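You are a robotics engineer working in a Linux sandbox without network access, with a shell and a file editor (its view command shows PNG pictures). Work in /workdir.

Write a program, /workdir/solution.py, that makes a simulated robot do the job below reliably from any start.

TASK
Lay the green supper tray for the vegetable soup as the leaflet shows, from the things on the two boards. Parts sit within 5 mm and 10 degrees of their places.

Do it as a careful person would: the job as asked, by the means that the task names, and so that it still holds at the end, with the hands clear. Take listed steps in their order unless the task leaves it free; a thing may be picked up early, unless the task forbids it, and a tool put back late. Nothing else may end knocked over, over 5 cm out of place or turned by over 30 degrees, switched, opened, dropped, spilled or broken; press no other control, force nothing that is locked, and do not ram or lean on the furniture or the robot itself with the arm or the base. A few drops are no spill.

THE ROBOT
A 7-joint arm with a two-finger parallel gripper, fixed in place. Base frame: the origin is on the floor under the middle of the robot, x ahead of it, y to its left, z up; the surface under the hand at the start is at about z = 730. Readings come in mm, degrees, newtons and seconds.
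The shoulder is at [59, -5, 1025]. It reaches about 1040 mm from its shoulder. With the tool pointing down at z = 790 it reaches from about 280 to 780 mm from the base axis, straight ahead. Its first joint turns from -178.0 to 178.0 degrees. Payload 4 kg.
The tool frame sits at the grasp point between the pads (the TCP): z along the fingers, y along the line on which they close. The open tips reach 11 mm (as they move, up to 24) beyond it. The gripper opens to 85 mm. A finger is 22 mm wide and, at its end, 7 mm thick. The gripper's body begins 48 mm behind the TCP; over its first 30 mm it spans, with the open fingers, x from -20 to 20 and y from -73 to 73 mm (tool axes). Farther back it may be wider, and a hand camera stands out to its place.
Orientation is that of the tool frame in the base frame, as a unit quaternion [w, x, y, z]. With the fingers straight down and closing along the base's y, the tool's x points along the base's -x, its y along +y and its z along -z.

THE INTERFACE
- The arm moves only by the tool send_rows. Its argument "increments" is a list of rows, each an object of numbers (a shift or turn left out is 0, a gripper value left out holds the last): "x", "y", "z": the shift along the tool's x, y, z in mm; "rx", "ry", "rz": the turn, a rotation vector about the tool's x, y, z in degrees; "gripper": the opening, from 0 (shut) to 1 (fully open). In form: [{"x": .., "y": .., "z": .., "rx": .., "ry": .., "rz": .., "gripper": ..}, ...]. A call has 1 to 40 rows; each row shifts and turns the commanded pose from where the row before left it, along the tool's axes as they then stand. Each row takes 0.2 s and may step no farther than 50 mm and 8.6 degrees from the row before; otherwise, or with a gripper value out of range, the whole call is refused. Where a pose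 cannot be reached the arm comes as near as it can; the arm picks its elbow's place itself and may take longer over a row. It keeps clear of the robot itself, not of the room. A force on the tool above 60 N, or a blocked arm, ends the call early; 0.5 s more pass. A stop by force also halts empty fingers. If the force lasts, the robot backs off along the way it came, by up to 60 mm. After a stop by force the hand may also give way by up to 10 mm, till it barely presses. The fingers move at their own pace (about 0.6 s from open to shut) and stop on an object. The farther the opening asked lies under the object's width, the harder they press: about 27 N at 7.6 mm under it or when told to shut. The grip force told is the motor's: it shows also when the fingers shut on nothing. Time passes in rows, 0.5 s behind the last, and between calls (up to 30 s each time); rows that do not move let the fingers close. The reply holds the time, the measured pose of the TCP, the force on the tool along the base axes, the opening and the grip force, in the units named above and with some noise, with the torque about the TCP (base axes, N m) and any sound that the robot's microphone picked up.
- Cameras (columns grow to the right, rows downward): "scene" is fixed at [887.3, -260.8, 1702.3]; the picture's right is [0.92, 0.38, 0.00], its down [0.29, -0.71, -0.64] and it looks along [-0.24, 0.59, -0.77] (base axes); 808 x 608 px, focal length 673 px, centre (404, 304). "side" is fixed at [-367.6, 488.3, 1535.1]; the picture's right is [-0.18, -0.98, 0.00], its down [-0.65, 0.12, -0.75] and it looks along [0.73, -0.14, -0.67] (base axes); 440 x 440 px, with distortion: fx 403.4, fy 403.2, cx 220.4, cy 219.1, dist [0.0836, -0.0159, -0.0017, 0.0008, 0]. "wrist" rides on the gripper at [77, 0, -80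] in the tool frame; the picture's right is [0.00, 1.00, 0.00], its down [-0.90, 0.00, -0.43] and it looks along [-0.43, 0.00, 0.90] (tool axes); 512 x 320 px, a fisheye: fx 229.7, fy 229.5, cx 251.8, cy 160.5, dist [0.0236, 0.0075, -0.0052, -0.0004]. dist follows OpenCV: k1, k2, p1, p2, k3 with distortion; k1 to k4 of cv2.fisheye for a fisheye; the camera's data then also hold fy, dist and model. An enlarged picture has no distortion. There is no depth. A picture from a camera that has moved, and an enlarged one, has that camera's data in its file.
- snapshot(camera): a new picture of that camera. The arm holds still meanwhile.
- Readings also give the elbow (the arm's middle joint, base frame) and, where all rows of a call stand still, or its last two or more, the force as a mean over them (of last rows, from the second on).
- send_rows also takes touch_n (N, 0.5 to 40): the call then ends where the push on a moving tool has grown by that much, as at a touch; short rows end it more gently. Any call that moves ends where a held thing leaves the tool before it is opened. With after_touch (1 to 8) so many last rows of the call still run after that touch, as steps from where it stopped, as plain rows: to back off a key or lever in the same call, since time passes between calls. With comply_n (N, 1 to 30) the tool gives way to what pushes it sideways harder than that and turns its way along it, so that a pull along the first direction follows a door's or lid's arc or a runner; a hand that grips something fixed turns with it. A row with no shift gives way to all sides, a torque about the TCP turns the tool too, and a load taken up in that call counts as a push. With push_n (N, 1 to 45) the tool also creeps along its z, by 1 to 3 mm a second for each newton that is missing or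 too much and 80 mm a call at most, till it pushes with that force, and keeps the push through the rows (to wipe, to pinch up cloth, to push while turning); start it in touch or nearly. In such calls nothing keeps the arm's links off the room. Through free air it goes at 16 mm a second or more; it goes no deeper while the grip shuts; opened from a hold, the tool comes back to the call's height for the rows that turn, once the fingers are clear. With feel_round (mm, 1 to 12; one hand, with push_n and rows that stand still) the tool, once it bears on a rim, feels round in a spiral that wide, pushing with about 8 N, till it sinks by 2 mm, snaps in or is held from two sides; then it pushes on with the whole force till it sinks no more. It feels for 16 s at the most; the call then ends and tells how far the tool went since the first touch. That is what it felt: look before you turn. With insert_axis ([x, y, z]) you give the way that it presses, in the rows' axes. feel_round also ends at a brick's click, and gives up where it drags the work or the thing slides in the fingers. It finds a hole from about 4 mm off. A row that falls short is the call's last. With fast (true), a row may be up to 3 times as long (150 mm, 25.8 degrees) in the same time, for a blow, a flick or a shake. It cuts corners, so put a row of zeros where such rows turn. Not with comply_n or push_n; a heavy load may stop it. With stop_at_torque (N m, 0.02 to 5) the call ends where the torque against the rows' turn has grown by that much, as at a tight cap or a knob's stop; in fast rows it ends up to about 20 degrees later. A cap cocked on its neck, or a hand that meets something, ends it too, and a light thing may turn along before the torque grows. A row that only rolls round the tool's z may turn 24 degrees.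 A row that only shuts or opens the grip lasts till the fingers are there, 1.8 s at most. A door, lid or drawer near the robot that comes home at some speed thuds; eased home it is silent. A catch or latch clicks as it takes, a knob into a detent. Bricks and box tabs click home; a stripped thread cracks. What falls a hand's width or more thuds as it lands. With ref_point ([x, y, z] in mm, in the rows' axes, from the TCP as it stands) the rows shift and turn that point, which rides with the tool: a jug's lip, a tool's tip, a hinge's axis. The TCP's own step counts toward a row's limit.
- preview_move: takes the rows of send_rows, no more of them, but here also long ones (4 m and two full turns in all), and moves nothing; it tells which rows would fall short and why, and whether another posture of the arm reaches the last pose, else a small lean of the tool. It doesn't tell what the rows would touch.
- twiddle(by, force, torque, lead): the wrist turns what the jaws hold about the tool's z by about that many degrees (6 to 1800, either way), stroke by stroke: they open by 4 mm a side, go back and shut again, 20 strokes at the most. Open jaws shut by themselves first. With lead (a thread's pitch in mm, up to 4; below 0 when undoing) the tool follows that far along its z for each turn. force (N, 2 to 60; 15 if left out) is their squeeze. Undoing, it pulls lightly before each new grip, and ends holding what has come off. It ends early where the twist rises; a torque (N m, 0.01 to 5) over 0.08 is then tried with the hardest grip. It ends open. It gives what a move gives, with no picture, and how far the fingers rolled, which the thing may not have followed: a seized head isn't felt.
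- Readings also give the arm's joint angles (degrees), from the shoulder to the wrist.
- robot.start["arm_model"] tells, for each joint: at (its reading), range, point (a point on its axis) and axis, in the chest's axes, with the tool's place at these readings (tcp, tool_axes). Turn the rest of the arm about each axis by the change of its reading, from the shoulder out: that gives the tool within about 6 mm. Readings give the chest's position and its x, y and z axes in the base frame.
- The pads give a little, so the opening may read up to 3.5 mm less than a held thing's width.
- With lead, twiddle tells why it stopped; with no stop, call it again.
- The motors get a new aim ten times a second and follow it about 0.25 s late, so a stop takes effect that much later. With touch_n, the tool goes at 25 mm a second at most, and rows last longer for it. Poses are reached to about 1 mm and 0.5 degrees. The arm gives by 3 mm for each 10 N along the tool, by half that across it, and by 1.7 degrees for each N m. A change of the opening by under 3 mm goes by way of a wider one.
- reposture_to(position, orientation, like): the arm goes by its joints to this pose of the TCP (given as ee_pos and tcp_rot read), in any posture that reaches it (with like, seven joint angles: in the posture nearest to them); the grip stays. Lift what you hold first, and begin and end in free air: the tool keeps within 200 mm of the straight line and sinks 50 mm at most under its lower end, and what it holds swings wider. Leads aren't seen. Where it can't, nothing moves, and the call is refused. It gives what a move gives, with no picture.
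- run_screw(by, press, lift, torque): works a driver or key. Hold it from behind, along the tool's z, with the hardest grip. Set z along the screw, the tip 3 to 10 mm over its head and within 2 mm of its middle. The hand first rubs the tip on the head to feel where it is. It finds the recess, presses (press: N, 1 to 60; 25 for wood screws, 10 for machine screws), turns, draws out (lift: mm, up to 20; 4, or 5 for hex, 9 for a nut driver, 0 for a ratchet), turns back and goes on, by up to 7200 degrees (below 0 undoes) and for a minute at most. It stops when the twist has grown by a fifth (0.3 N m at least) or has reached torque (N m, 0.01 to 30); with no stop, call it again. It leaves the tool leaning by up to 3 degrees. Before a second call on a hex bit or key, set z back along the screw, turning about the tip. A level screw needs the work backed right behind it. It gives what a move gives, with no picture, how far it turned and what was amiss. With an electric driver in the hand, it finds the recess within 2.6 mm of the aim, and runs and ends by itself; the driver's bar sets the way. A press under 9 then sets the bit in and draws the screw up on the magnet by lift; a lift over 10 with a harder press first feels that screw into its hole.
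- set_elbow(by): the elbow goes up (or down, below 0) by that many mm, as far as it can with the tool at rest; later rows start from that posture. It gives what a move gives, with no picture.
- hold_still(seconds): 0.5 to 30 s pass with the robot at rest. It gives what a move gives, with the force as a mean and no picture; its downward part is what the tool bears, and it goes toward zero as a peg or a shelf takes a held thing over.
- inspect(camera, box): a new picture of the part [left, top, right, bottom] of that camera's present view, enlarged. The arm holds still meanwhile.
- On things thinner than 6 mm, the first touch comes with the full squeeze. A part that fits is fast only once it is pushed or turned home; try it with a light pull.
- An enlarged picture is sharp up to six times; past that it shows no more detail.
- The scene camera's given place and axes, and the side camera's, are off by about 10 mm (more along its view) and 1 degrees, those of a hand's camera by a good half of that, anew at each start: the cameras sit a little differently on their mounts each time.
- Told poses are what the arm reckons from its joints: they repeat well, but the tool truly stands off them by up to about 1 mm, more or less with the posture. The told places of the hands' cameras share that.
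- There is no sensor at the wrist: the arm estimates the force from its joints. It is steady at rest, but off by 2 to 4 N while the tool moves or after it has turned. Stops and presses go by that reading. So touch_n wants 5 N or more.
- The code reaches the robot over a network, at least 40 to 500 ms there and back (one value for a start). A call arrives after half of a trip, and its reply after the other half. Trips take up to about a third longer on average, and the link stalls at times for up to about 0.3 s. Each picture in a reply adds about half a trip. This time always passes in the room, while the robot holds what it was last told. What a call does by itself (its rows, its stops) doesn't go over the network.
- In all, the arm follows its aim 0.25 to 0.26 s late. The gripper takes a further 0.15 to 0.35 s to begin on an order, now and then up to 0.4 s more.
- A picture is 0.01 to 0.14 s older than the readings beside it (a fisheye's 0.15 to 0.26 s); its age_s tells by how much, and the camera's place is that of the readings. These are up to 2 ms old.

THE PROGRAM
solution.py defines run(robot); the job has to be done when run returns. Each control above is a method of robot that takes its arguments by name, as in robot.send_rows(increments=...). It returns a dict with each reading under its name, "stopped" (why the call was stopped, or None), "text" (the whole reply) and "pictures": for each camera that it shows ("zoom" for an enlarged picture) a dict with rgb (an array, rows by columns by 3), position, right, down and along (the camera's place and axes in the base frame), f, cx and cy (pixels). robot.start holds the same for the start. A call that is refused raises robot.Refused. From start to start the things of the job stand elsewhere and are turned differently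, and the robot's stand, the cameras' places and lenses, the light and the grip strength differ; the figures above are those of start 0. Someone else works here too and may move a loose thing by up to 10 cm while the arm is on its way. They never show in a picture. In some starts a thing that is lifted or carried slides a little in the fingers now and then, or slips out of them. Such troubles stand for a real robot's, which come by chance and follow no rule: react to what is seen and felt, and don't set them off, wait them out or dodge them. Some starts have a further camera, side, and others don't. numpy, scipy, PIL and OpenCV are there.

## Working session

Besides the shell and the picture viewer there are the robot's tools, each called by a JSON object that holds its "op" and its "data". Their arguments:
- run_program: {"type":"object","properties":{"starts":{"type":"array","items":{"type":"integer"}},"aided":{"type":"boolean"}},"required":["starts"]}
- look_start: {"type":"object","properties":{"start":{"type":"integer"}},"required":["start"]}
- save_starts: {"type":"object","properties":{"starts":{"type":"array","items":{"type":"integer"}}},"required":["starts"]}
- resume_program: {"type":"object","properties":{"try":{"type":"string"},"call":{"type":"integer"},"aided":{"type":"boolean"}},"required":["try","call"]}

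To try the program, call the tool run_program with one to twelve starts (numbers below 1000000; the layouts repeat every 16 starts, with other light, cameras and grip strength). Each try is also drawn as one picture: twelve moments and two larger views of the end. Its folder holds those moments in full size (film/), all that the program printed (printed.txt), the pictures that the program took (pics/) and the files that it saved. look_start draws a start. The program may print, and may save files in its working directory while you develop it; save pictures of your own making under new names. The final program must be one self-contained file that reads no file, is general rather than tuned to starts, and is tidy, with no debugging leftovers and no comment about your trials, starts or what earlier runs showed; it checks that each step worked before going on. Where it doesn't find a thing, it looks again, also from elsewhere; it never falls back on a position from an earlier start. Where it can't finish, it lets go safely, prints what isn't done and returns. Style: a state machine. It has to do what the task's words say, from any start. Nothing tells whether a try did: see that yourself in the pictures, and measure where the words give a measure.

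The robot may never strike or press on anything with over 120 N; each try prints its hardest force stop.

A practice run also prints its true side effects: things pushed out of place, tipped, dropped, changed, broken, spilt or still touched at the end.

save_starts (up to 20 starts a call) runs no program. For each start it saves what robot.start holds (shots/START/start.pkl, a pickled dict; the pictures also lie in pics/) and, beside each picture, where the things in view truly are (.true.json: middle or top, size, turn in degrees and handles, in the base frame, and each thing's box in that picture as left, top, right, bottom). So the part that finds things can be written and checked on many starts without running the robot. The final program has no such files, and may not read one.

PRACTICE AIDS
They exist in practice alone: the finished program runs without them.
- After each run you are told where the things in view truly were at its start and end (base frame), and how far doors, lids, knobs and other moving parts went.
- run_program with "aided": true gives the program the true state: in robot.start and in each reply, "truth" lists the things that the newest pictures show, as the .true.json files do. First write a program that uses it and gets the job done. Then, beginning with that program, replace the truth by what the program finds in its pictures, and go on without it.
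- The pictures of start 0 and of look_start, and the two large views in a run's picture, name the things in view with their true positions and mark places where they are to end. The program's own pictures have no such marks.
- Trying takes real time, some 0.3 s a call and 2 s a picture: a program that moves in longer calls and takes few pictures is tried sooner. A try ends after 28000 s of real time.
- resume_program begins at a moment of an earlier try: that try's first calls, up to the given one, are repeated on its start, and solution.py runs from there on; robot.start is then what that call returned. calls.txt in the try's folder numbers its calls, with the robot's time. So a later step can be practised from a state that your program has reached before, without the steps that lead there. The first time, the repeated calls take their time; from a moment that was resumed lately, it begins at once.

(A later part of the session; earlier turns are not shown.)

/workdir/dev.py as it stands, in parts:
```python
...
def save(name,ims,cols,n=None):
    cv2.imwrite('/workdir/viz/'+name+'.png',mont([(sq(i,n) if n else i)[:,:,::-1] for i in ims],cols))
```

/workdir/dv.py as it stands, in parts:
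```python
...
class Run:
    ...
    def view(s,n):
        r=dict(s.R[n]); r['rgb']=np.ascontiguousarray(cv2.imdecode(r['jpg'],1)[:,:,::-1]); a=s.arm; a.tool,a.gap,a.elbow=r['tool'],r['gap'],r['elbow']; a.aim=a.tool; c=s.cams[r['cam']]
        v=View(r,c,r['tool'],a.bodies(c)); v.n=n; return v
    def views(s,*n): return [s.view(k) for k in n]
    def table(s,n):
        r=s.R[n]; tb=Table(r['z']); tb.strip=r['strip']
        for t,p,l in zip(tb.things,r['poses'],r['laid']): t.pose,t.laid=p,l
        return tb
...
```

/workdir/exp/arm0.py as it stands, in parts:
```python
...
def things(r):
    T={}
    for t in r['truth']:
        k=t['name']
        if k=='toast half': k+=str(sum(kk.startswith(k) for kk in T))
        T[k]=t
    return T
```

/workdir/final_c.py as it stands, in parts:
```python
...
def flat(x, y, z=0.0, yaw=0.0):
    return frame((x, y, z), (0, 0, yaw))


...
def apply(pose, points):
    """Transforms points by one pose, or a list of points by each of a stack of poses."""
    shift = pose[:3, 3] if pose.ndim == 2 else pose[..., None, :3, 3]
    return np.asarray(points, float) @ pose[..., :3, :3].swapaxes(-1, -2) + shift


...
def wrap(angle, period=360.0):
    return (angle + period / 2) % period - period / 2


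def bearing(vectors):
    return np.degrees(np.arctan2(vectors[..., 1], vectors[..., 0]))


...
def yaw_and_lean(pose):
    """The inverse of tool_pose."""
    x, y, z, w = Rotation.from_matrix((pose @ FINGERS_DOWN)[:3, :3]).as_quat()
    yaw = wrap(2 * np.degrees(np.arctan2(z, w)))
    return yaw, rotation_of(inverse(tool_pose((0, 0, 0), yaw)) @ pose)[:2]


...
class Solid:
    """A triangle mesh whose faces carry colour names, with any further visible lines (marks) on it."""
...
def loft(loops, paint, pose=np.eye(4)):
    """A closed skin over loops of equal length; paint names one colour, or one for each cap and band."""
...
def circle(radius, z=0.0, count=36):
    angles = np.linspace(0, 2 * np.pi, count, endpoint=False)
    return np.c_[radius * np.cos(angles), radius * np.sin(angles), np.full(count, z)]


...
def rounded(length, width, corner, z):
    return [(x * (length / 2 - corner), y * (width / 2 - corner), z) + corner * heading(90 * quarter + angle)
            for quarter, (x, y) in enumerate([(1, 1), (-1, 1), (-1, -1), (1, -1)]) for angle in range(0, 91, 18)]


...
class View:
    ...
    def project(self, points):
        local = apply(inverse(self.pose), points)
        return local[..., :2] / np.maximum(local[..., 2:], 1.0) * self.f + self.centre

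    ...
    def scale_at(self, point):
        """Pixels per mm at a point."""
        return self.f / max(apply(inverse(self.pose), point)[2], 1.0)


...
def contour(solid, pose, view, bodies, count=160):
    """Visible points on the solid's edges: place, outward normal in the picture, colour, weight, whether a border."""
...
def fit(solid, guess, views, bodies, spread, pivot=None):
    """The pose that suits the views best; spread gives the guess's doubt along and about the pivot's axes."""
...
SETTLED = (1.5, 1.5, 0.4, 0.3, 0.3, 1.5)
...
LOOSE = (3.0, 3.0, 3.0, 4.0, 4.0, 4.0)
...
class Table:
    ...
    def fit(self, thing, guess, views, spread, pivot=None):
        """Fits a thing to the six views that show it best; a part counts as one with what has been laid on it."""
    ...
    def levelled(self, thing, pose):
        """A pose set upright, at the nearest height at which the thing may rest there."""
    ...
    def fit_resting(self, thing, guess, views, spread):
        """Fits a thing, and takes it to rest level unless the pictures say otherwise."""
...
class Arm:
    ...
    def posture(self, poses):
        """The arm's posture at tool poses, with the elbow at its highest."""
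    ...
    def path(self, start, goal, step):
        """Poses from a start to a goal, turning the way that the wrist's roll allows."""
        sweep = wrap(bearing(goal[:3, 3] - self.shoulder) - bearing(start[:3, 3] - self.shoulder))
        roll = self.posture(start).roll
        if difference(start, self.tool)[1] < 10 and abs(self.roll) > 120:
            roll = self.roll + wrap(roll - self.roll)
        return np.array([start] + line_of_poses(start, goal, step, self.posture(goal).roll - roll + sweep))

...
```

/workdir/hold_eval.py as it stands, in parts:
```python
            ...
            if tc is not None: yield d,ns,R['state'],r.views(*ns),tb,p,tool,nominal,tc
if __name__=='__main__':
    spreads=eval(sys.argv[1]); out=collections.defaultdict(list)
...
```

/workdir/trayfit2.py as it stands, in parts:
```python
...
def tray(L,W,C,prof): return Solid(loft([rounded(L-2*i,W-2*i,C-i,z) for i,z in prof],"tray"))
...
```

{"op": "run_program", "data": {"starts": [96,89,90,94], "aided": true}}

```text
start 96: the program ran to its end; ended at 553 s after 499 calls; force stops 0; side effects: none; picture: runs/036_start96/film.png
truly, at the start (base frame, mm): green supper tray middle [461.0, 402.0, 738.0], turned -43.0 degrees; cruet block middle [712.0, 224.0, 752.0], turned -45.0 degrees; olive oil cruet middle [672.0, 162.0, 797.0], turned 30.0 degrees; salt pot middle [736.0, 386.0, 760.0], turned -116.0 degrees; pepper pot middle [597.0, 54.0, 760.0], turned 72.0 degrees; almond oil cruet middle [552.0, 191.0, 797.0], turned -171.0 degrees; yellow saucer middle [192.0, 694.0, 749.0], turned -48.0 degrees; yellow bowl middle [312.0, 612.0, 766.0], turned -43.0 degrees; toast rack middle [211.0, 513.0, 754.0], turned 42.0 degrees; toast half middle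 [675.0, 42.0, 768.0], turned -45.0 degrees; toast half middle [701.0, 67.0, 768.0], turned -45.0 degrees; toast half middle [726.0, 93.0, 768.0], turned -45.0 degrees; yellow spoon middle [122.0, 610.0, 750.0], turned -48.0 degrees; beech board middle [212.0, 615.0, 734.0], turned -48.0 degrees
truly, at the end (base frame, mm): green supper tray middle [461.0, 402.0, 738.0], turned -43.0 degrees; cruet block middle [507.0, 453.0, 747.0], turned -43.0 degrees; olive oil cruet middle [453.0, 503.0, 798.0], turned 71.0 degrees; salt pot middle [490.0, 469.0, 770.0], turned -75.0 degrees; pepper pot middle [525.0, 435.0, 770.0], turned 113.0 degrees; almond oil cruet middle [560.0, 403.0, 798.0], turned -150.0 degrees; yellow saucer middle [378.0, 438.0, 744.0], turned -88.0 degrees; yellow bowl middle [379.0, 438.0, 765.0], turned -62.0 degrees; toast rack middle [508.0, 314.0, 749.0], turned -44.0 degrees; toast half middle [525.0, 333.0, 769.0], turned -44.0 degrees; toast half middle [489.0, 296.0, 769.0], turned -43.0 degrees; toast half middle [507.0, 315.0, 769.0], turned -44.0 degrees; yellow spoon middle [444.0, 367.0, 745.0], turned -133.0 degrees; bread slice middle [675.0, 543.0, 769.0]; bread plate middle [657.0, 538.0, 749.0], turned -45.0 degrees; soup spoon middle [567.0, 627.0, 768.0], turned -48.0 degrees
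The tray is laid.
real 1269 {'survey': 1, 'inspect': 14, 'grasp': 14, 'release': 14, 'review': 1}

start 89: the program ran to its end; ended at 527 s after 454 calls; force stops 0; side effects: none; picture: runs/036_start89/film.png
truly, at the start (base frame, mm): green supper tray middle [465.0, 286.0, 738.0], turned -50.0 degrees; cruet block middle [739.0, 113.0, 752.0], turned -38.0 degrees; olive oil cruet middle [762.0, 266.0, 788.0], turned -101.0 degrees; salt pot middle [601.0, 53.0, 769.0], turned -33.0 degrees; pepper pot middle [850.0, 29.0, 769.0], turned -112.0 degrees; almond oil cruet middle [636.0, -19.0, 797.0], turned 0.0 degrees; yellow saucer middle [205.0, 682.0, 748.0], turned -41.0 degrees; yellow bowl middle [340.0, 548.0, 766.0], turned 177.0 degrees; toast rack middle [218.0, 396.0, 754.0], turned 120.0 degrees; toast half middle [724.0, -73.0, 768.0], turned -38.0 degrees; toast half middle [746.0, -44.0, 768.0], turned -38.0 degrees; toast half middle [768.0, -16.0, 768.0], turned -38.0 degrees; yellow spoon middle [127.0, 510.0, 750.0], turned -41.0 degrees; soup spoon middle [603.0, 522.0, 768.0], turned -48.0 degrees; bread slice middle [710.0, 438.0, 769.0]; bread plate middle [693.0, 432.0, 749.0], turned -45.0 degrees
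truly, at the end (base frame, mm): green supper tray middle [465.0, 286.0, 738.0], turned -50.0 degrees; cruet block middle [516.0, 330.0, 747.0], turned -51.0 degrees; olive oil cruet middle [470.0, 386.0, 798.0], turned -70.0 degrees; salt pot middle [502.0, 348.0, 770.0], turned 2.0 degrees; pepper pot middle [532.0, 310.0, 770.0], turned -48.0 degrees; almond oil cruet middle [562.0, 273.0, 798.0], turned 33.0 degrees; yellow saucer middle [389.0, 331.0, 744.0], turned -16.0 degrees; yellow bowl middle [388.0, 332.0, 765.0], turned 148.0 degrees; toast rack middle [503.0, 193.0, 749.0], turned 129.0 degrees; toast half middle [521.0, 209.0, 769.0], turned -51.0 degrees; toast half middle [483.0, 177.0, 769.0], turned -51.0 degrees; toast half middle [502.0, 193.0, 769.0], turned -51.0 degrees; yellow spoon middle [444.0, 253.0, 745.0], turned -141.0 degrees; bread slice middle [710.0, 438.0, 769.0]; bread plate middle [693.0, 432.0, 749.0], turned -45.0 degrees; soup spoon middle [603.0, 522.0, 768.0], turned -48.0 degrees
The tray is laid.
real 1199 {'survey': 1, 'inspect': 13, 'grasp': 13, 'release': 13, 'review': 1}

start 90: the program ran to its end; ended at 624 s after 417 calls; force stops 0; side effects: none; picture: runs/036_start90/film.png
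truly, at the start (base frame, mm): green supper tray middle [484.0, -46.0, 738.0], turned -89.0 degrees; cruet block middle [628.0, -343.0, 750.0], turned -139.0 degrees; olive oil cruet middle [487.0, -260.0, 797.0], turned -90.0 degrees; salt pot middle [426.0, -555.0, 760.0], turned -5.0 degrees; pepper pot middle [353.0, -297.0, 761.0], turned 152.0 degrees; almond oil cruet middle [568.0, -468.0, 797.0], turned 48.0 degrees; yellow saucer middle [620.0, 368.0, 746.0], turned 77.0 degrees; yellow bowl middle [472.0, 200.0, 766.0], turned 164.0 degrees; toast rack middle [500.0, 380.0, 754.0], turned -173.0 degrees; toast half middle [407.0, -448.0, 768.0], turned -90.0 degrees; toast half middle [443.0, -448.0, 768.0], turned -90.0 degrees; toast half middle [479.0, -448.0, 768.0], turned -90.0 degrees; yellow spoon middle [432.0, 344.0, 750.0], turned -86.0 degrees; beech board middle [506.0, 293.0, 734.0], turned -86.0 degrees; soup spoon middle [745.0, 42.0, 768.0], turned -93.0 degrees; soup bowl middle [744.0, 69.0, 758.0], turned -90.0 degrees
truly, at the end (base frame, mm): green supper tray middle [484.0, -46.0, 738.0], turned -89.0 degrees; cruet block middle [552.0, -44.0, 747.0], turned -89.0 degrees; olive oil cruet middle [550.0, 30.0, 798.0], turned -57.0 degrees; salt pot middle [551.0, -20.0, 770.0], turned 52.0 degrees; pepper pot middle [553.0, -68.0, 770.0], turned -162.0 degrees; almond oil cruet middle [555.0, -116.0, 798.0], turned 61.0 degrees; yellow saucer middle [450.0, 37.0, 744.0], turned 90.0 degrees; yellow bowl middle [451.0, 36.0, 765.0], turned 137.0 degrees; toast rack middle [456.0, -144.0, 749.0], turned 91.0 degrees; toast half middle [430.0, -144.0, 769.0], turned -89.0 degrees; toast half middle [455.0, -144.0, 769.0], turned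 -89.0 degrees; toast half middle [481.0, -142.0, 769.0], turned -88.0 degrees; yellow spoon middle [447.0, -59.0, 745.0], turned -179.0 degrees; bread slice middle [761.0, -93.0, 769.0]; bread plate middle [745.0, -85.0, 749.0], turned -90.0 degrees; bread slice middle [768.0, -53.0, 760.0]
The tray is laid.
real 1226 {'survey': 1, 'inspect': 12, 'grasp': 12, 'release': 12, 'review': 1}

start 94: the program ran to its end; ended at 480 s after 415 calls; force stops 0; side effects: none; picture: runs/036_start94/film.png
truly, at the start (base frame, mm): green supper tray middle [513.0, 172.0, 738.0], turned -44.0 degrees; cruet block middle [828.0, -31.0, 752.0], turned 115.0 degrees; olive oil cruet middle [715.0, -67.0, 797.0], turned 115.0 degrees; salt pot middle [605.0, -55.0, 769.0], turned 109.0 degrees; pepper pot middle [766.0, -252.0, 760.0], turned 55.0 degrees; almond oil cruet middle [634.0, -116.0, 788.0], turned -105.0 degrees; yellow saucer middle [300.0, 543.0, 748.0], turned 180.0 degrees; yellow bowl middle [361.0, 374.0, 766.0], turned -47.0 degrees; toast rack middle [294.0, 291.0, 754.0], turned -132.0 degrees; toast half middle [746.0, -170.0, 768.0], turned -45.0 degrees; toast half middle [772.0, -145.0, 768.0], turned -45.0 degrees; toast half middle [797.0, -119.0, 768.0], turned -45.0 degrees; yellow spoon middle [191.0, 394.0, 750.0], turned -47.0 degrees; beech board middle [281.0, 401.0, 734.0], turned -47.0 degrees; soup bowl middle [618.0, 434.0, 758.0], turned -45.0 degrees; soup spoon middle [638.0, 416.0, 768.0], turned -48.0 degrees
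truly, at the end (base frame, mm): green supper tray middle [513.0, 172.0, 738.0], turned -44.0 degrees; cruet block middle [560.0, 222.0, 747.0], turned 136.0 degrees; olive oil cruet middle [508.0, 273.0, 798.0], turned 145.0 degrees; salt pot middle [543.0, 239.0, 770.0], turned 138.0 degrees; pepper pot middle [577.0, 205.0, 770.0], turned 115.0 degrees; almond oil cruet middle [612.0, 170.0, 798.0], turned -75.0 degrees; yellow saucer middle [432.0, 209.0, 744.0], turned 170.0 degrees; yellow bowl middle [431.0, 209.0, 765.0], turned -67.0 degrees; toast rack middle [560.0, 81.0, 749.0], turned 136.0 degrees; toast half middle [559.0, 81.0, 769.0], turned -45.0 degrees; toast half middle [576.0, 100.0, 769.0], turned -44.0 degrees; toast half middle [542.0, 62.0, 769.0], turned -44.0 degrees; yellow spoon middle [496.0, 136.0, 745.0], turned -134.0 degrees; bread slice middle [746.0, 332.0, 769.0]; bread plate middle [728.0, 326.0, 749.0], turned -45.0 degrees; bread slice middle [722.0, 364.0, 760.0]
The tray is laid.
real 1101 {'survey': 1, 'inspect': 12, 'grasp': 12, 'release': 12, 'review': 1}
```

```bash
cd /workdir; for s in 96 89 90 94; do echo "== $s"; grep "=> survey" -A1 runs/036_start$s/log.txt | cut -c1-150; grep "=> align LOWER\|=> verify\|=> review\|^VERIFY" runs/036_start$s/log.txt | sed 's/  => //; s/cpu [0-9.]* //' | cut -c1-230 | awk '/^VERIFY/{n=$2" "$3; next} /^align/{a=$0; next} {if (n ~ /block|saucer|rack|spoon/ || $1=="review") {if ($1!="review") print n": "a; print "      "$0}}'; done
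```

```text
== 96
  => survey CHOOSE cpu 31.3 z 729.1 
   tray TRUE err [-0.2  1.  -1.9] yaw -0.3 tilt 0
cruet block: align LOWER hold change [ 0.2 -0.5 -0.1] [-0.1  0.1 -0.2] support TRUE err [-0.2  1.  -1.9] yaw -0.3 tilt 0 TRUE err [-0.6 -0.6 -1.5] yaw 0.7 tilt 0
      verify CHOOSE offset [2.9 0.5] [-1.   2.4  0.6] TRUE err [-1.6  1.1 -2.3] yaw 0.6 tilt 0
cruet block: align LOWER hold change [ 0.1 -0.3 -1.3] [ 0.   0.1 -0. ] support TRUE err [-1.3  0.9 -2.5] yaw -0.1 tilt 0 TRUE err [-0.4 -0.5 -2. ] yaw 0.1 tilt 0
      verify CHOOSE offset [1.5 0.3] [-1.1  0.8  0.2] TRUE err [-1.4  0.2 -2.3] yaw -0.3 tilt 0
saucer t295.6: align LOWER hold change [ 0.  -3.3  1.1] [1.9 0.4 0.6] support TRUE err [-0.8  1.3 -2. ] yaw -0.2 tilt 0 TRUE err [-0.2 -0.2 -0.9] yaw -0.0 tilt 1
      verify CHOOSE offset [1.5 0.7] [-1.2 -0.1  0.9] TRUE err [-0.4 -0.1 -2.1] yaw -0.0 tilt 0
toast rack: align LOWER hold change [-0.9 -0.4 -0.4] [-0.   0.1 -0.1] support TRUE err [-2.8  2.5 -1.9] yaw -0.5 tilt 0 TRUE err [-0.8 -0.1 -1.5] yaw 0.7 tilt 0
      verify CHOOSE offset [1.2 0.6] [-1.  -0.4 -0.2] TRUE err [-1.5  1.1 -0.9] yaw 0.3 tilt 0
spoon t498.6: align LOWER hold change [-1.8 -0.3 -0.1] [0.6 0.4 0.2] support TRUE err [-1.3  1.9 -2. ] yaw -0.3 tilt 0 TRUE err [-0.9 -0.9  2.7] yaw -0.2 tilt 23
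      verify CHOOSE offset [3.2 0.3] [-2.  -2.3  1. ] TRUE err [-1.6  0.1  0.4] yaw -0.0 tilt 23
spoon t536.9: align LOWER hold change [ 0.1 -0.3 -1.3] [0.4 0.3 0.1] support TRUE err [-1.1  0.9 -2.8] yaw -0.1 tilt 0 TRUE err [-1.2 -0.9  2.5] yaw -0.1 tilt 22
      verify CHOOSE offset [1.6 0.6] [-1.5  0.6  0.4] TRUE err [-0.8 -0.3  0.7] yaw 0.0 tilt 23
      review END [1.9 0.8] [1.1 0.1] [1.7 0.1] [0.6 0.1] [0.3 0.1] [3.2 1.3] [2.9 0.3] [1.4 0.7] [0.3 0.4] [1.2 0.6] [1.3 0.9] [2.4 1.1] 
== 89
  => survey CHOOSE cpu 29.6 z 730.8 
   tray TRUE err [-0.3  1.2 -0. ] yaw -0.4 tilt 0
cruet block: align LOWER hold change [-0.6 -0.3 -0.5] [-0.  -0.2  0. ] support TRUE err [-0.3  1.2 -0. ] yaw -0.4 tilt 0 TRUE err [-0.1  0.4  1. ] yaw -0.3 tilt 0
      verify CHOOSE offset [1.5 0.4] [-0.1  0.9  0.4] TRUE err [0.4 0.3 0.2] yaw 0.2 tilt 0
saucer t263.7: align LOWER hold change [1.2 0.1 0.8] [-0.1  0.1 -0.1] support TRUE err [-1.1  1.8 -0.2] yaw -0.4 tilt 0 TRUE err [0.8 0.2 0.8] yaw 0.0 tilt 0
      verify CHOOSE offset [2.9 0.7] [-2.2 -0.9  1.7] TRUE err [-0.4  1.2 -0.1] yaw 0.0 tilt 0
saucer t305.6: align LOWER hold change [0.1 0.9 1. ] [-1.  -0.1  0.2] support TRUE err [-0.6  2.  -0.7] yaw -0.4 tilt 0 TRUE err [-1.   1.7  0.2] yaw -0.0 tilt 0
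      verify CHOOSE offset [1.6 0.6] [-0.   1.2  0.9] TRUE err [ 1.2  1.9 -0.3] yaw -0.0 tilt 0
toast rack: align LOWER hold change [ 0.8 -0.2 -0.6] [0.1 0.  0.1] support TRUE err [-1.1  1.6 -0.4] yaw -0.4 tilt 0 TRUE err [-0.5  0.7  0.5] yaw 0.7 tilt 1
      verify CHOOSE offset [0.6 0.5] [-0.2  0.4  0.1] TRUE err [-2.1 -0.3 -0.1] yaw 0.2 tilt 0
spoon t511.2: align LOWER hold change [-1.4 -0.4 -0.9] [0.3 0.1 0. ] support TRUE err [-0.9  1.6 -0.1] yaw -0.4 tilt 0 TRUE err [-0.8 -0.1  4.7] yaw 0.1 tilt 22
      verify CHOOSE offset [2.2 0.3] [-2.1 -0.2  0.6] TRUE err [-0.8  1.1  2.3] yaw 0.5 tilt 23
      review END [1.3 0.4] [0.7 0.1] [1.3 0.2] [1.6 0.1] [0.9 0.2] [1.2 0.3] [1.1 0.2] [1.  0.4] [0.9 0.4] [1.4 0.6] [0.7 0.5] [1.8 0.5] 
== 90
  => survey CHOOSE cpu 29.5 z 730.1 
   tray TRUE err [ 1.1  0.9 -1.3] yaw 0.5 tilt 0
cruet block: align LOWER hold change [ 1.1  0.1 -0.4] [-1.1  0.4  0.3] support TRUE err [ 1.1  0.9 -1.3] yaw 0.5 tilt 0 TRUE err [ 0.2  0.8 -0.2] yaw -0.4 tilt 1
      verify CHOOSE offset [2.  0.4] [0.1 1.9 0.2] TRUE err [ 0.8  1.6 -1.4] yaw 0.4 tilt 0
saucer t333.7: align LOWER hold change [-0.2  1.9  0.7] [-1.2  0.5 -0.7] support TRUE err [ 0.7  1.6 -1. ] yaw 0.5 tilt 0 TRUE err [ 0.7  0.7 -0. ] yaw -0.0 tilt 1
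      verify CHOOSE offset [1.2 0.7] [-0.1 -0.8  0.9] TRUE err [ 0.9  0.7 -1.4] yaw -0.0 tilt 0
toast rack: align LOWER hold change [ 0.5  0.1 -0.5] [0.2 0.1 0.1] support TRUE err [ 0.5  1.7 -1.3] yaw 0.5 tilt 0 TRUE err [0.2 0.6 0. ] yaw -0.3 tilt 0
      verify CHOOSE offset [0.7 0.3] [0.2 0.6 0.1] TRUE err [ 0.8  0.8 -0.8] yaw 0.3 tilt 0
spoon t602.8: align LOWER hold change [-0.6 -0.5 -0.3] [ 0.3  0.6 -0.5] support TRUE err [ 1.   1.8 -1.1] yaw 0.4 tilt 0 TRUE err [-1.6  0.5  2.9] yaw 0.4 tilt 22
      verify CHOOSE offset [1.8 0.4] [-1.7 -0.3  0.5] TRUE err [0.  0.5 1.6] yaw 0.5 tilt 23
      review END [2.1 0.1] [1.8 0.2] [1. 0.] [1.2 0.1] [1.2 0.2] [1.1 0.3] [1.4 0.1] [1.1 0.3] [1.1 0.3] [0.3 0.1] [0.7 0.2] [2.1 0.4] 
== 94
  => survey CHOOSE cpu 32.1 z 730.2 
   tray TRUE err [ 0.3  1.1 -1. ] yaw -0.2 tilt 0
cruet block: align LOWER hold change [-0.3 -0.  -0.3] [0.1 0.4 0.1] support TRUE err [ 0.3  1.1 -1. ] yaw -0.2 tilt 0 TRUE err [ 0.4 -0.2 -0.4] yaw -0.2 tilt 0
      verify CHOOSE offset [2.3 0.4] [-0.4  2.1  0.4] TRUE err [-0.1  1.1 -1. ] yaw -0.4 tilt 0
saucer t261.8: align LOWER hold change [-0.   1.6  1.3] [-1.4 -0.1  0.1] support TRUE err [-0.5  1.5 -0.9] yaw -0.2 tilt 0 TRUE err [0.9 1.  0.4] yaw 0.0 tilt 1
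      verify CHOOSE offset [1.  0.7] [-0.3  0.5  0.8] TRUE err [-0.3  0.3 -1.3] yaw -0.0 tilt 0
toast rack: align LOWER hold change [ 0.3 -0.6 -0.3] [ 0.  -0.1 -0.2] support TRUE err [-1.1  1.4 -0.9] yaw -0.2 tilt 0 TRUE err [0.  0.7 0.8] yaw -0.3 tilt 0
      verify CHOOSE offset [1.  0.1] [-0.8 -0.5  0.1] TRUE err [ 0.1  1.3 -0.9] yaw -0.2 tilt 0
spoon t466.2: align LOWER hold change [-0.4 -0.8 -0.8] [ 0.5  0.5 -0.5] support TRUE err [ 0.2  1.1 -0.6] yaw -0.2 tilt 0 TRUE err [-0.5  0.4  3. ] yaw -0.3 tilt 22
      verify CHOOSE offset [1.8 0.3] [-1.6  0.6  0.4] TRUE err [0.1 0.8 1.6] yaw -0.1 tilt 23
      review END [2.  0.1] [0.6 0. ] [0.5 0.1] [0.8 0.1] [2.  0.3] [0.5 0.2] [0.9 0.2] [2.1 0.2] [1.3 0.6] [2.8 0.9] [0.7 0.6] [1.4 0.5] 
```

```bash
cd /workdir && cat > acc1.py <<'E'
# tray belief errors (tray frame) at survey and at each ALIGN of block/saucer/rack/spoon
from dv import *
rows=[]
for d in sorted(glob.glob('runs/03[346]_*')):
    if not os.path.exists(d+'/views.pkl'): continue
    R=Run(os.path.basename(d)); out=[]; T=None; last=None
    for n,r in enumerate(R.R):
        t=[u for u in (r['truth'] or []) if u['name']=='green supper tray']
        if t: T=t[0]
        if r['state']=='align' and r['part'] in (3,8,10,14) and r['part']!=last and T:
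            last=r['part']; P=r['poses'][0]; c=apply(P,(0,0,7.5)); e=(c-T['centre'])@flat(0,0,0,T['yaw'])[:3,:3]
            out.append(np.r_[e,wrap(bearing(P[:3,0])-T['yaw'],180)])
    if len(out)>=4: rows.append(out[:4]); print(d[5:],f"z {R.R[-1]['z']:.1f}",len(R.cams),T['yaw'],*out[:4])
rows=np.array(rows); np.set_printoptions(precision=2); print(rows.mean(0)); print(rows.std(0))
E
python acc1.py
```

```text
033_start109 z 730.0 3 -90.0 [ 1.   1.8 -1.1 -0.5] [ 1.4  1.8 -0.8 -0.6] [ 1.   1.8 -0.9 -0.5] [ 1.5  2.4 -0.6 -0.5]
033_start110 z 730.1 3 -44.0 [ 0.4 -0.2 -0.9 -0.2] [-1.4 -1.1 -1.  -0.2] [ 0.3 -0.7 -0.6 -0.3] [-0.5 -0.3 -1.  -0.2]
033_start111 z 729.4 3 -45.0 [ 0.6  1.4 -1.3  0.3] [ 0.6  1.3 -1.3  0.3] [ 0.1  1.5 -1.5  0.3] [-0.   0.9 -1.2  0.3]
033_start112 z 730.3 3 -43.0 [-0.4  0.9 -0.9 -0.3] [-0.8  0.7 -0.7 -0.3] [-0.5  1.  -1.1 -0.3] [-1.2  1.2 -0.7 -0.2]
033_start113 z 730.4 3 -91.0 [-1.   0.3 -0.8  0.2] [-1.7 -0.6 -0.8  0.2] [-1.1 -0.1 -0.7  0.2] [-1.  -0.2 -0.5  0.1]
033_start114 z 730.3 3 -84.0 [ 0.3  1.4 -0.4 -0.4] [ 0.3  1.5 -0.6 -0.4] [ 0.9  0.9 -0.6 -0.4] [ 0.   1.5 -0.7 -0.4]
033_start115 z 730.6 3 -43.0 [ 0.1  0.6 -0.7  0.1] [-0.8 -0.  -0.8  0.1] [-0.6 -0.  -0.6  0.1] [-0.   1.2 -0.3  0.1]
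033_start116 z 729.8 3 -45.0 [-0.6  0.7 -1.5  0.1] [ 0.1  0.4 -1.2  0. ] [ 0.1  0.2 -1.3  0. ] [-0.8  0.2 -1.1  0.1]
033_start117 z 729.9 3 -43.0 [ 0.3  0.5 -1.1 -0.2] [-1.3 -0.6 -1.1 -0.4] [-0.  -0.6 -1.2 -0.5] [-0.1 -0.3 -0.8 -0.5]
033_start118 z 729.8 3 -43.0 [-2.3  0.9 -1.8 -0.3] [-2.6  1.  -1.4 -0.3] [-1.5  1.  -1.6 -0.3] [-1.5  0.8 -1.9 -0.3]
033_start119 z 732.1 3 -45.0 [0.4 0.3 1.  0.5] [-1.  -0.5  0.9  0.5] [-2.   0.8  0.8  0.4] [-2.   0.1  0.7  0.4]
033_start120 z 731.1 3 -45.0 [0.4 0.9 0.4 0.2] [-1.5  0.6  0.7  0.2] [0.9 0.9 0.3 0.2] [-0.   0.5  0.2  0.2]
034_start121 z 729.9 3 -50.0 [-0.2  0.8 -1.2 -0.5] [ 0.2  1.3 -0.9 -0.4] [-0.7 -0.  -1.2 -0.4] [ 0.7  1.2 -0.9 -0.4]
034_start122 z 729.7 3 -89.0 [ 0.4  0.7 -0.7  0.2] [-0.1  0.5 -1.2  0.3] [-0.1  0.8 -1.2  0.3] [ 0.1  0.7 -0.9  0.2]
034_start123 z 730.9 3 -45.0 [ 1.2  0.2 -0.1 -0.1] [ 1.  -0.9 -0.1 -0.1] [ 2.  -0.2 -0.2 -0.1] [ 2.8 -0.2  0.  -0. ]
034_start124 z 730.6 3 -48.0 [-0.4  2.3 -0.4  0.2] [-0.6  1.8 -0.3  0.2] [-0.7  2.2 -0.4  0.2] [-0.6  1.8 -0.3  0.2]
034_start125 z 729.1 3 -90.0 [ 0.1  1.2 -1.7 -0.4] [ 0.1  0.2 -1.5 -0.4] [ 0.3  1.2 -1.4 -0.4] [ 0.4  0.6 -1.6 -0.4]
034_start127 z 730.5 3 -45.0 [ 0.4  0.4 -0.6  0.2] [-1.3 -0.1 -0.6  0.1] [-2.  -0.2 -0.5  0.1] [-1.8 -0.4 -0.5  0.1]
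034_start128 z 730.4 3 -43.0 [-0.3  0.9 -0.7 -0.4] [-0.4  0.5 -0.5 -0.5] [-0.1  1.  -0.4 -0.5] [-0.3  0.7 -0.5 -0.5]
034_start129 z 730.4 3 -91.0 [-0.2  0.7 -0.9  0.3] [-0.8 -0.1 -0.8  0.3] [-0.6  0.  -0.8  0.3] [-0.3  0.8 -0.5  0.3]
034_start131 z 729.9 3 -43.0 [-1.   0.6 -1.   0.2] [-2.2  0.1 -1.2  0.2] [ 0.1  0.1 -1.1  0.2] [-1.   0.1 -1.1  0. ]
036_start89 z 730.8 3 -50.0 [-1.1  0.5 -0.  -0.4] [-2.1  0.3 -0.2 -0.4] [-1.9  0.2 -0.4 -0.4] [-1.8  0.3 -0.1 -0.4]
036_start90 z 730.1 3 -89.0 [-0.9  1.1 -1.3  0.5] [-1.5  0.7 -1.   0.5] [-1.7  0.6 -1.3  0.5] [-1.8  1.  -1.1  0.4]
036_start94 z 730.2 3 -44.0 [-0.6  1.  -1.  -0.2] [-1.4  0.8 -0.9 -0.2] [-1.8  0.2 -0.9 -0.2] [-0.7  0.9 -0.6 -0.2]
036_start96 z 729.1 3 -43.0 [-0.8  0.6 -1.9 -0.3] [-1.5  0.4 -2.  -0.2] [-3.7 -0.1 -1.9 -0.5] [-2.2  0.6 -2.  -0.3]
[[-0.16  0.83 -0.82 -0.05]
 [-0.77  0.41 -0.78 -0.06]
 [-0.54  0.49 -0.83 -0.08]
 [-0.49  0.64 -0.72 -0.08]]
[[0.76 0.51 0.65 0.3 ]
 [1.   0.78 0.63 0.32]
 [1.21 0.72 0.6  0.32]
 [1.12 0.69 0.6  0.31]]
```

```bash
cd /workdir && cat > acc2.py <<'E'
from dv import *
R=Run('036_start96')
G=[];
for n,r in enumerate(R.R):
    if r['state'] in('verify','review'):
        if G and G[-1][-1]==n-1 and r['cam']!='wrist': G[-1].append(n)
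        else: G.append([n])
T=[u for r in R.R for u in (r['truth'] or []) if u['name']=='green supper tray'][0]
def err(P): return np.r_[(apply(P,(0,0,7.5))-T['centre'])@flat(0,0,0,T['yaw'])[:3,:3],wrap(bearing(P[:3,0])-T['yaw'],180)]
for g in G:
    tb=R.table(g[0]); V=R.views(*g); t=tb.tray
    o=[err(tb.fit_resting(t,t.pose,V,LOOSE).pose)]+[err(tb.fit(t,tb.levelled(t,t.pose),[v],SETTLED).pose) for v in V]
    print(g[0],tb.things[R.R[g[0]]['part']].name,[v.camera.name for v in V],*o, 'roll',int(R.arm.posture(V[0].tool).roll),'yaw',int(wrap(yaw_and_lean(V[0].tool)[0]-T['yaw'])))
E
python acc2.py
```

```text
30 cruet block ['wrist', 'scene', 'side'] [-1.5  0.  -2.2 -0.1] [-1.3 -0.  -2.2 -0.1] [-3.1  0.4 -1.4 -0.5] [-1.2  0.1 -1.4 -0.2] roll 72 yaw 148
33 cruet block ['wrist', 'scene', 'side'] [-4.5 -0.3 -1.9 -0.4] [-3.2 -0.3 -2.1 -0.1] [-3.1  0.2 -1.4 -0.4] [-1.5 -0.  -1.4 -0.2] roll 29 yaw 102
36 cruet block ['wrist', 'scene', 'side'] [-1.3  0.1 -1.7 -0.2] [-1.3  0.  -1.7 -0.2] [-4.4  0.3 -1.5 -0.5] [-4.6  0.1 -1.4 -0.5] roll -34 yaw 43
39 cruet block ['wrist', 'scene', 'side'] [-1.5 -0.7 -2.2 -0.2] [-1.4 -1.  -2.2 -0.2] [-4.2  0.3 -1.5 -0.4] [-4.3  0.  -1.4 -0.6] roll 1 yaw 102
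55 cruet block ['wrist', 'scene', 'side'] [-1.4  0.2 -2.1 -0.1] [-1.1  0.  -2.2 -0.1] [-3.2  0.2 -1.4 -0.4] [-1.5 -0.1 -1.4 -0.2] roll 87 yaw 162
71 salt pot ['wrist', 'scene', 'side'] [-1.5  0.1 -2.1 -0.1] [-1.3  0.1 -2.1 -0.1] [-3.2  0.3 -1.4 -0.4] [-1.4  0.  -1.4 -0.2] roll 87 yaw 162
87 pepper pot ['wrist', 'scene', 'side'] [-1.2 -0.5 -2.  -0.1] [-1.1 -0.8 -2.2 -0. ] [-3.4  0.3 -1.4 -0.5] [-1.5  0.  -1.4 -0.2] roll 86 yaw 162
103 olive oil cruet ['wrist', 'scene', 'side'] [-1.6 -0.9 -1.9 -0.1] [-1.2 -1.5 -2.2 -0.2] [-3.   0.1 -1.4 -0.4] [-1.3 -0.2 -1.4 -0.2] roll 86 yaw 162
119 almond oil cruet ['wrist', 'scene', 'side'] [-1.5  0.5 -2.  -0.2] [-1.3  0.5 -2.  -0.1] [-3.2 -0.  -1.4 -0.4] [-1.4 -0.3 -1.4 -0.1] roll 87 yaw 163
135 saucer ['wrist', 'scene', 'side'] [-1.2  0.1 -1.8 -0.2] [-1.2 -0.2 -2.  -0.2] [-3.3  0.4 -1.4 -0.4] [-1.5  0.1 -1.4 -0.2] roll -73 yaw 27
151 bowl ['wrist', 'scene', 'side'] [-2.2  0.3 -2.1 -0.2] [-2.1 -0.6 -2.3 -0.3] [-3.2  0.2 -1.4 -0.4] [-1.3  0.1 -1.4 -0.2] roll 0 yaw 87
167 toast rack ['wrist', 'scene', 'side'] [-4.9  0.3 -1.9 -0.4] [-3.8 -1.2 -2.2 -0.1] [-4.2  0.3 -1.4 -0.4] [-4.6  0.1 -1.4 -0.5] roll 18 yaw 102
183 toast ['wrist', 'scene', 'side'] [-1.4  0.4 -2.  -0.3] [-2.1  0.7 -1.8 -0.7] [-4.7  0.4 -1.5 -0.4] [-5.3  0.2 -1.4 -0.5] roll -74 yaw 27
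199 toast ['wrist', 'scene', 'side'] [-2.8  0.6 -2.  -0.3] [-2.1  1.  -2.  -0.2] [-3.3  0.3 -1.4 -0.4] [-1.6  0.2 -1.4 -0.2] roll -57 yaw 42
215 toast ['wrist', 'scene', 'side'] [-1.9  0.7 -2.  -0.3] [-2.   1.1 -2.  -0.4] [-4.   0.5 -1.4 -0.4] [-2.2  0.3 -1.4 -0.3] roll -73 yaw 27
231 spoon ['wrist', 'scene', 'side'] [-3.5 -0.  -2.  -0.4] [-2.  -0.1 -2.3 -0.1] [-3.7  0.5 -1.4 -0.4] [-1.9  0.3 -1.4 -0.3] roll -1 yaw 87
234 spoon ['wrist', 'scene', 'side'] [-1.8  0.4 -1.9 -0.2] [-1.6  0.4 -1.9 -0.1] [-3.7  0.3 -1.4 -0.4] [-1.8  0.2 -1.4 -0.2] roll 29 yaw 102
237 spoon ['wrist', 'scene', 'side'] [-1.6  0.4 -1.7 -0.2] [-1.6  0.5 -1.7 -0.2] [-3.5  0.3 -1.4 -0.4] [-1.7  0.2 -1.4 -0.2] roll -34 yaw 42
240 spoon ['wrist', 'scene', 'side'] [-1.6 -1.  -1.9 -0.2] [-1.3 -1.2 -2.  -0.1] [-3.4  0.3 -1.4 -0.4] [-1.6  0.1 -1.4 -0.2] roll 2 yaw 103
256 spoon ['wrist', 'scene', 'side'] [-2.8  0.  -2.  -0.3] [-1.8 -0.7 -2.2 -0.1] [-3.2  0.2 -1.4 -0.4] [-1.5  0.1 -1.4 -0.2] roll -1 yaw 87
259 spoon ['wrist', 'scene', 'side'] [-4.4  0.9 -2.2 -0.4] [-3.1  1.  -2.2 -0.3] [-3.9  0.3 -1.4 -0.4] [-2.1  0.2 -1.4 -0.3] roll 0 yaw 87
262 spoon ['wrist', 'scene', 'side'] [-1.7  0.9 -1.9 -0.2] [-1.8  1.3 -1.9 -0.1] [-4.6  0.6 -1.5 -0.4] [-5.4  0.3 -1.4 -0.3] roll 28 yaw 102
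265 spoon ['wrist', 'scene', 'side'] [-1.6  0.1 -1.8 -0.3] [-1.6  0.1 -1.8 -0.3] [-4.   0.6 -1.4 -0.4] [-2.2  0.5 -1.5 -0.3] roll -34 yaw 42
```

```bash
cd /workdir && cat > acc3.py <<'E'
from dv import *
R=Run('036_start96')
good=R.table(135); V=R.views(135,136,137); P=good.fit_resting(good.tray,good.tray.pose,V,LOOSE).pose
ims=[]
def panel(v,c,r=35,n=300):
    p=v.project(c); k=v.scale_at(c)*r; M=np.array([[n/2/k,0,n/2-p[0]*n/2/k],[0,n/2/k,n/2-p[1]*n/2/k]])
    im=cv2.warpAffine(v.rgb,M,(n,n),flags=cv2.INTER_CUBIC); im=np.clip(im*1.5,0,255).astype(np.uint8)
    pts,_,_,w,b=contour(good.tray.solid,P,v,[],500)
    for q,bb in zip(v.project(pts),b):
        q=M@np.r_[q,1]; cv2.circle(im,(int(q[0]*4),int(q[1]*4)),5,(255,255,0) if bb else (255,0,0),-1,cv2.LINE_AA,2)
    return im
for n in (167,168,169,135):
    v=R.view(n)
    for c in ((-160,0,12),(160,20,12),(0,-107,12),(-130,107,12)): ims.append(panel(v,apply(P,c)))
save('t',ims,4)
E
python acc3.py
```

```text
(no output)
```

View /workdir/viz/t.png

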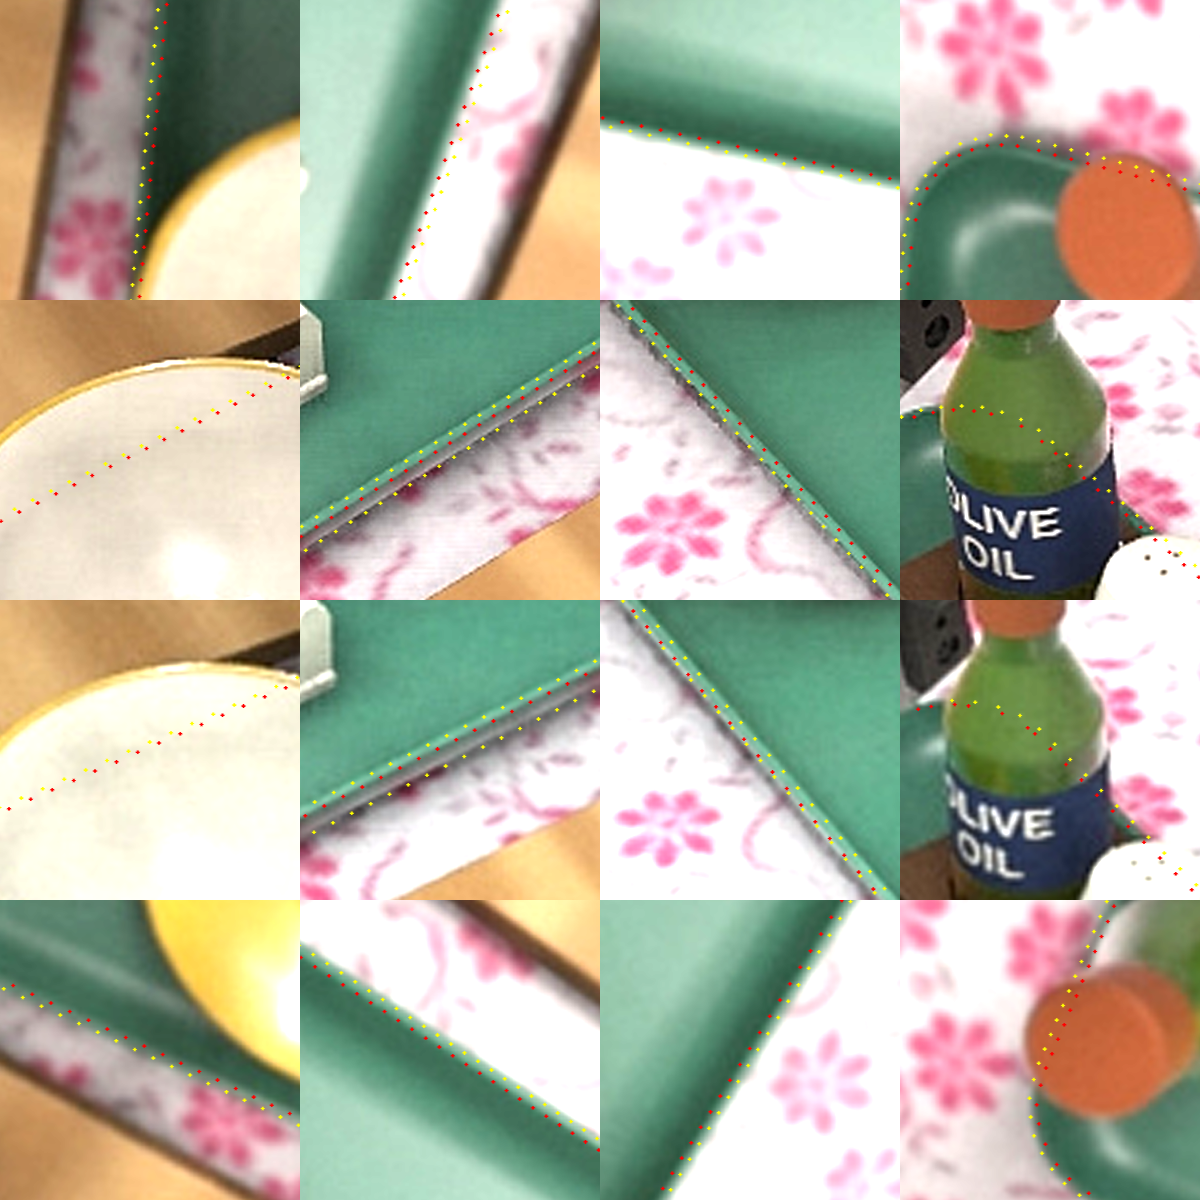

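```bash
cd /workdir && cat > acc4.py <<'E'
# compares tray models on the logged VERIFY looks
import os; os.environ['OMP_NUM_THREADS']=os.environ['OPENBLAS_NUM_THREADS']='1'
from dv import *
import sys,multiprocessing as mp
cv2.setNumThreads(1)
def tray(profile,L=320,W=215,r=25): return Solid(loft([rounded(L-2*i,W-2*i,r-i,z) for i,z in profile],'tray'))
IN=[(5,8),(8,4.8),(12,3.4)]
M=eval(open('acc4_models.py').read())
def one(d):
    R=Run(os.path.basename(d)); G=[]
    for n,r in enumerate(R.R):
        if r['state'] in('verify','review'):
            if G and G[-1][-1]==n-1 and r['cam']!='wrist': G[-1].append(n)
            else: G.append([n])
    TT=[u for r in R.R for u in (r['truth'] or []) if u['name']=='green supper tray']; T=TT[0]
    if np.linalg.norm(np.subtract(TT[-1]['centre'],T['centre']))>1.5: return []
    def err(P): return np.r_[(apply(P,(0,0,7.5))-T['centre'])@flat(0,0,0,T['yaw'])[:3,:3],wrap(bearing(P[:3,0])-T['yaw'],180)]
    out=[]
    for g in [G[i] for i in np.linspace(0,len(G)-1,8).astype(int)]:
        tb=R.table(g[0]); V=R.views(*g); t=tb.tray; row=[]
        for name,s in M.items():
            t.solid=s; f=tb.fit_resting(t,t.pose,V,LOOSE); row.append(np.r_[err(f.pose),f.merit])
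        out.append(row)
    return out
if __name__=='__main__':
    D=[d for d in sorted(glob.glob('runs/03[346]_*')) if os.path.exists(d+'/views.pkl')]
    with mp.Pool(2) as p: O=[np.array(o) for o in p.map(one,D,1) if len(o)]
    A=np.array(O); pickle.dump(A,open('/tmp/acc4.pkl','wb')); np.set_printoptions(precision=2)
    for k,name in enumerate(M):
        E=A[:,:,k]; within=(E-E.mean(1,keepdims=True)).reshape(-1,5).std(0); F=E.reshape(-1,5); r=np.hypot(F[:,0],F[:,1])
        print(f'{name:12s} mean',F.mean(0),'sd',F.std(0)[:2],'within',within[:4],f'rms {np.sqrt((r**2).mean()):.2f} p95 {np.percentile(r,95):.2f} max {r.max():.1f} minmerit {F[:,4].min():.2f}')
E
cat > acc4_models.py <<'E'
{'now':tray([(6,0),(0,14.6),(2,15)]+IN),
 'undercut':tray([(14,0),(0,14.6),(2,15)]+IN),
 'sharp':tray([(6,0),(0,15)]+IN),
 'both':tray([(14,0),(0,15)]+IN),
 'both13':tray([(14,0),(0,13.5)]+IN),
 'both-1':tray([(14,0),(0,15)]+IN,319,214),
 'both-2':tray([(14,0),(0,15)]+IN,318,213)}
E
time python acc4.py
```

```text
now          mean [-0.43  0.38 -0.67 -0.09  0.53] sd [1.01 0.86] within [0.52 0.43 0.18 0.05] rms 1.45 p95 2.45 max 4.1 minmerit 0.38
undercut     mean [-0.42  0.31 -0.66 -0.09  0.59] sd [1.03 0.81] within [0.46 0.41 0.18 0.04] rms 1.41 p95 2.42 max 4.3 minmerit 0.46
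sharp        mean [-0.97  0.61 -1.25 -0.13  0.56] sd [1.46 0.93] within [0.83 0.52 0.34 0.09] rms 2.08 p95 3.63 max 5.1 minmerit 0.43
both         mean [-0.66  0.54 -1.31 -0.1   0.68] sd [1.17 0.88] within [0.58 0.5  0.29 0.05] rms 1.70 p95 2.85 max 5.1 minmerit 0.46
both13       mean [-0.59  0.61 -0.5  -0.07  0.72] sd [1.2  0.85] within [0.68 0.48 0.24 0.04] rms 1.70 p95 2.87 max 4.8 minmerit 0.53
both-1       mean [-0.37  0.49 -0.68 -0.07  0.69] sd [1.18 0.93] within [0.66 0.53 0.24 0.05] rms 1.62 p95 2.58 max 4.8 minmerit 0.56
both-2       mean [-0.22  0.77 -0.06 -0.05  0.68] sd [1.27 1.06] within [0.79 0.62 0.27 0.06] rms 1.84 p95 2.78 max 4.4 minmerit 0.59
real	1m40.683s
user	3m12.372s
sys	0m3.651s
```

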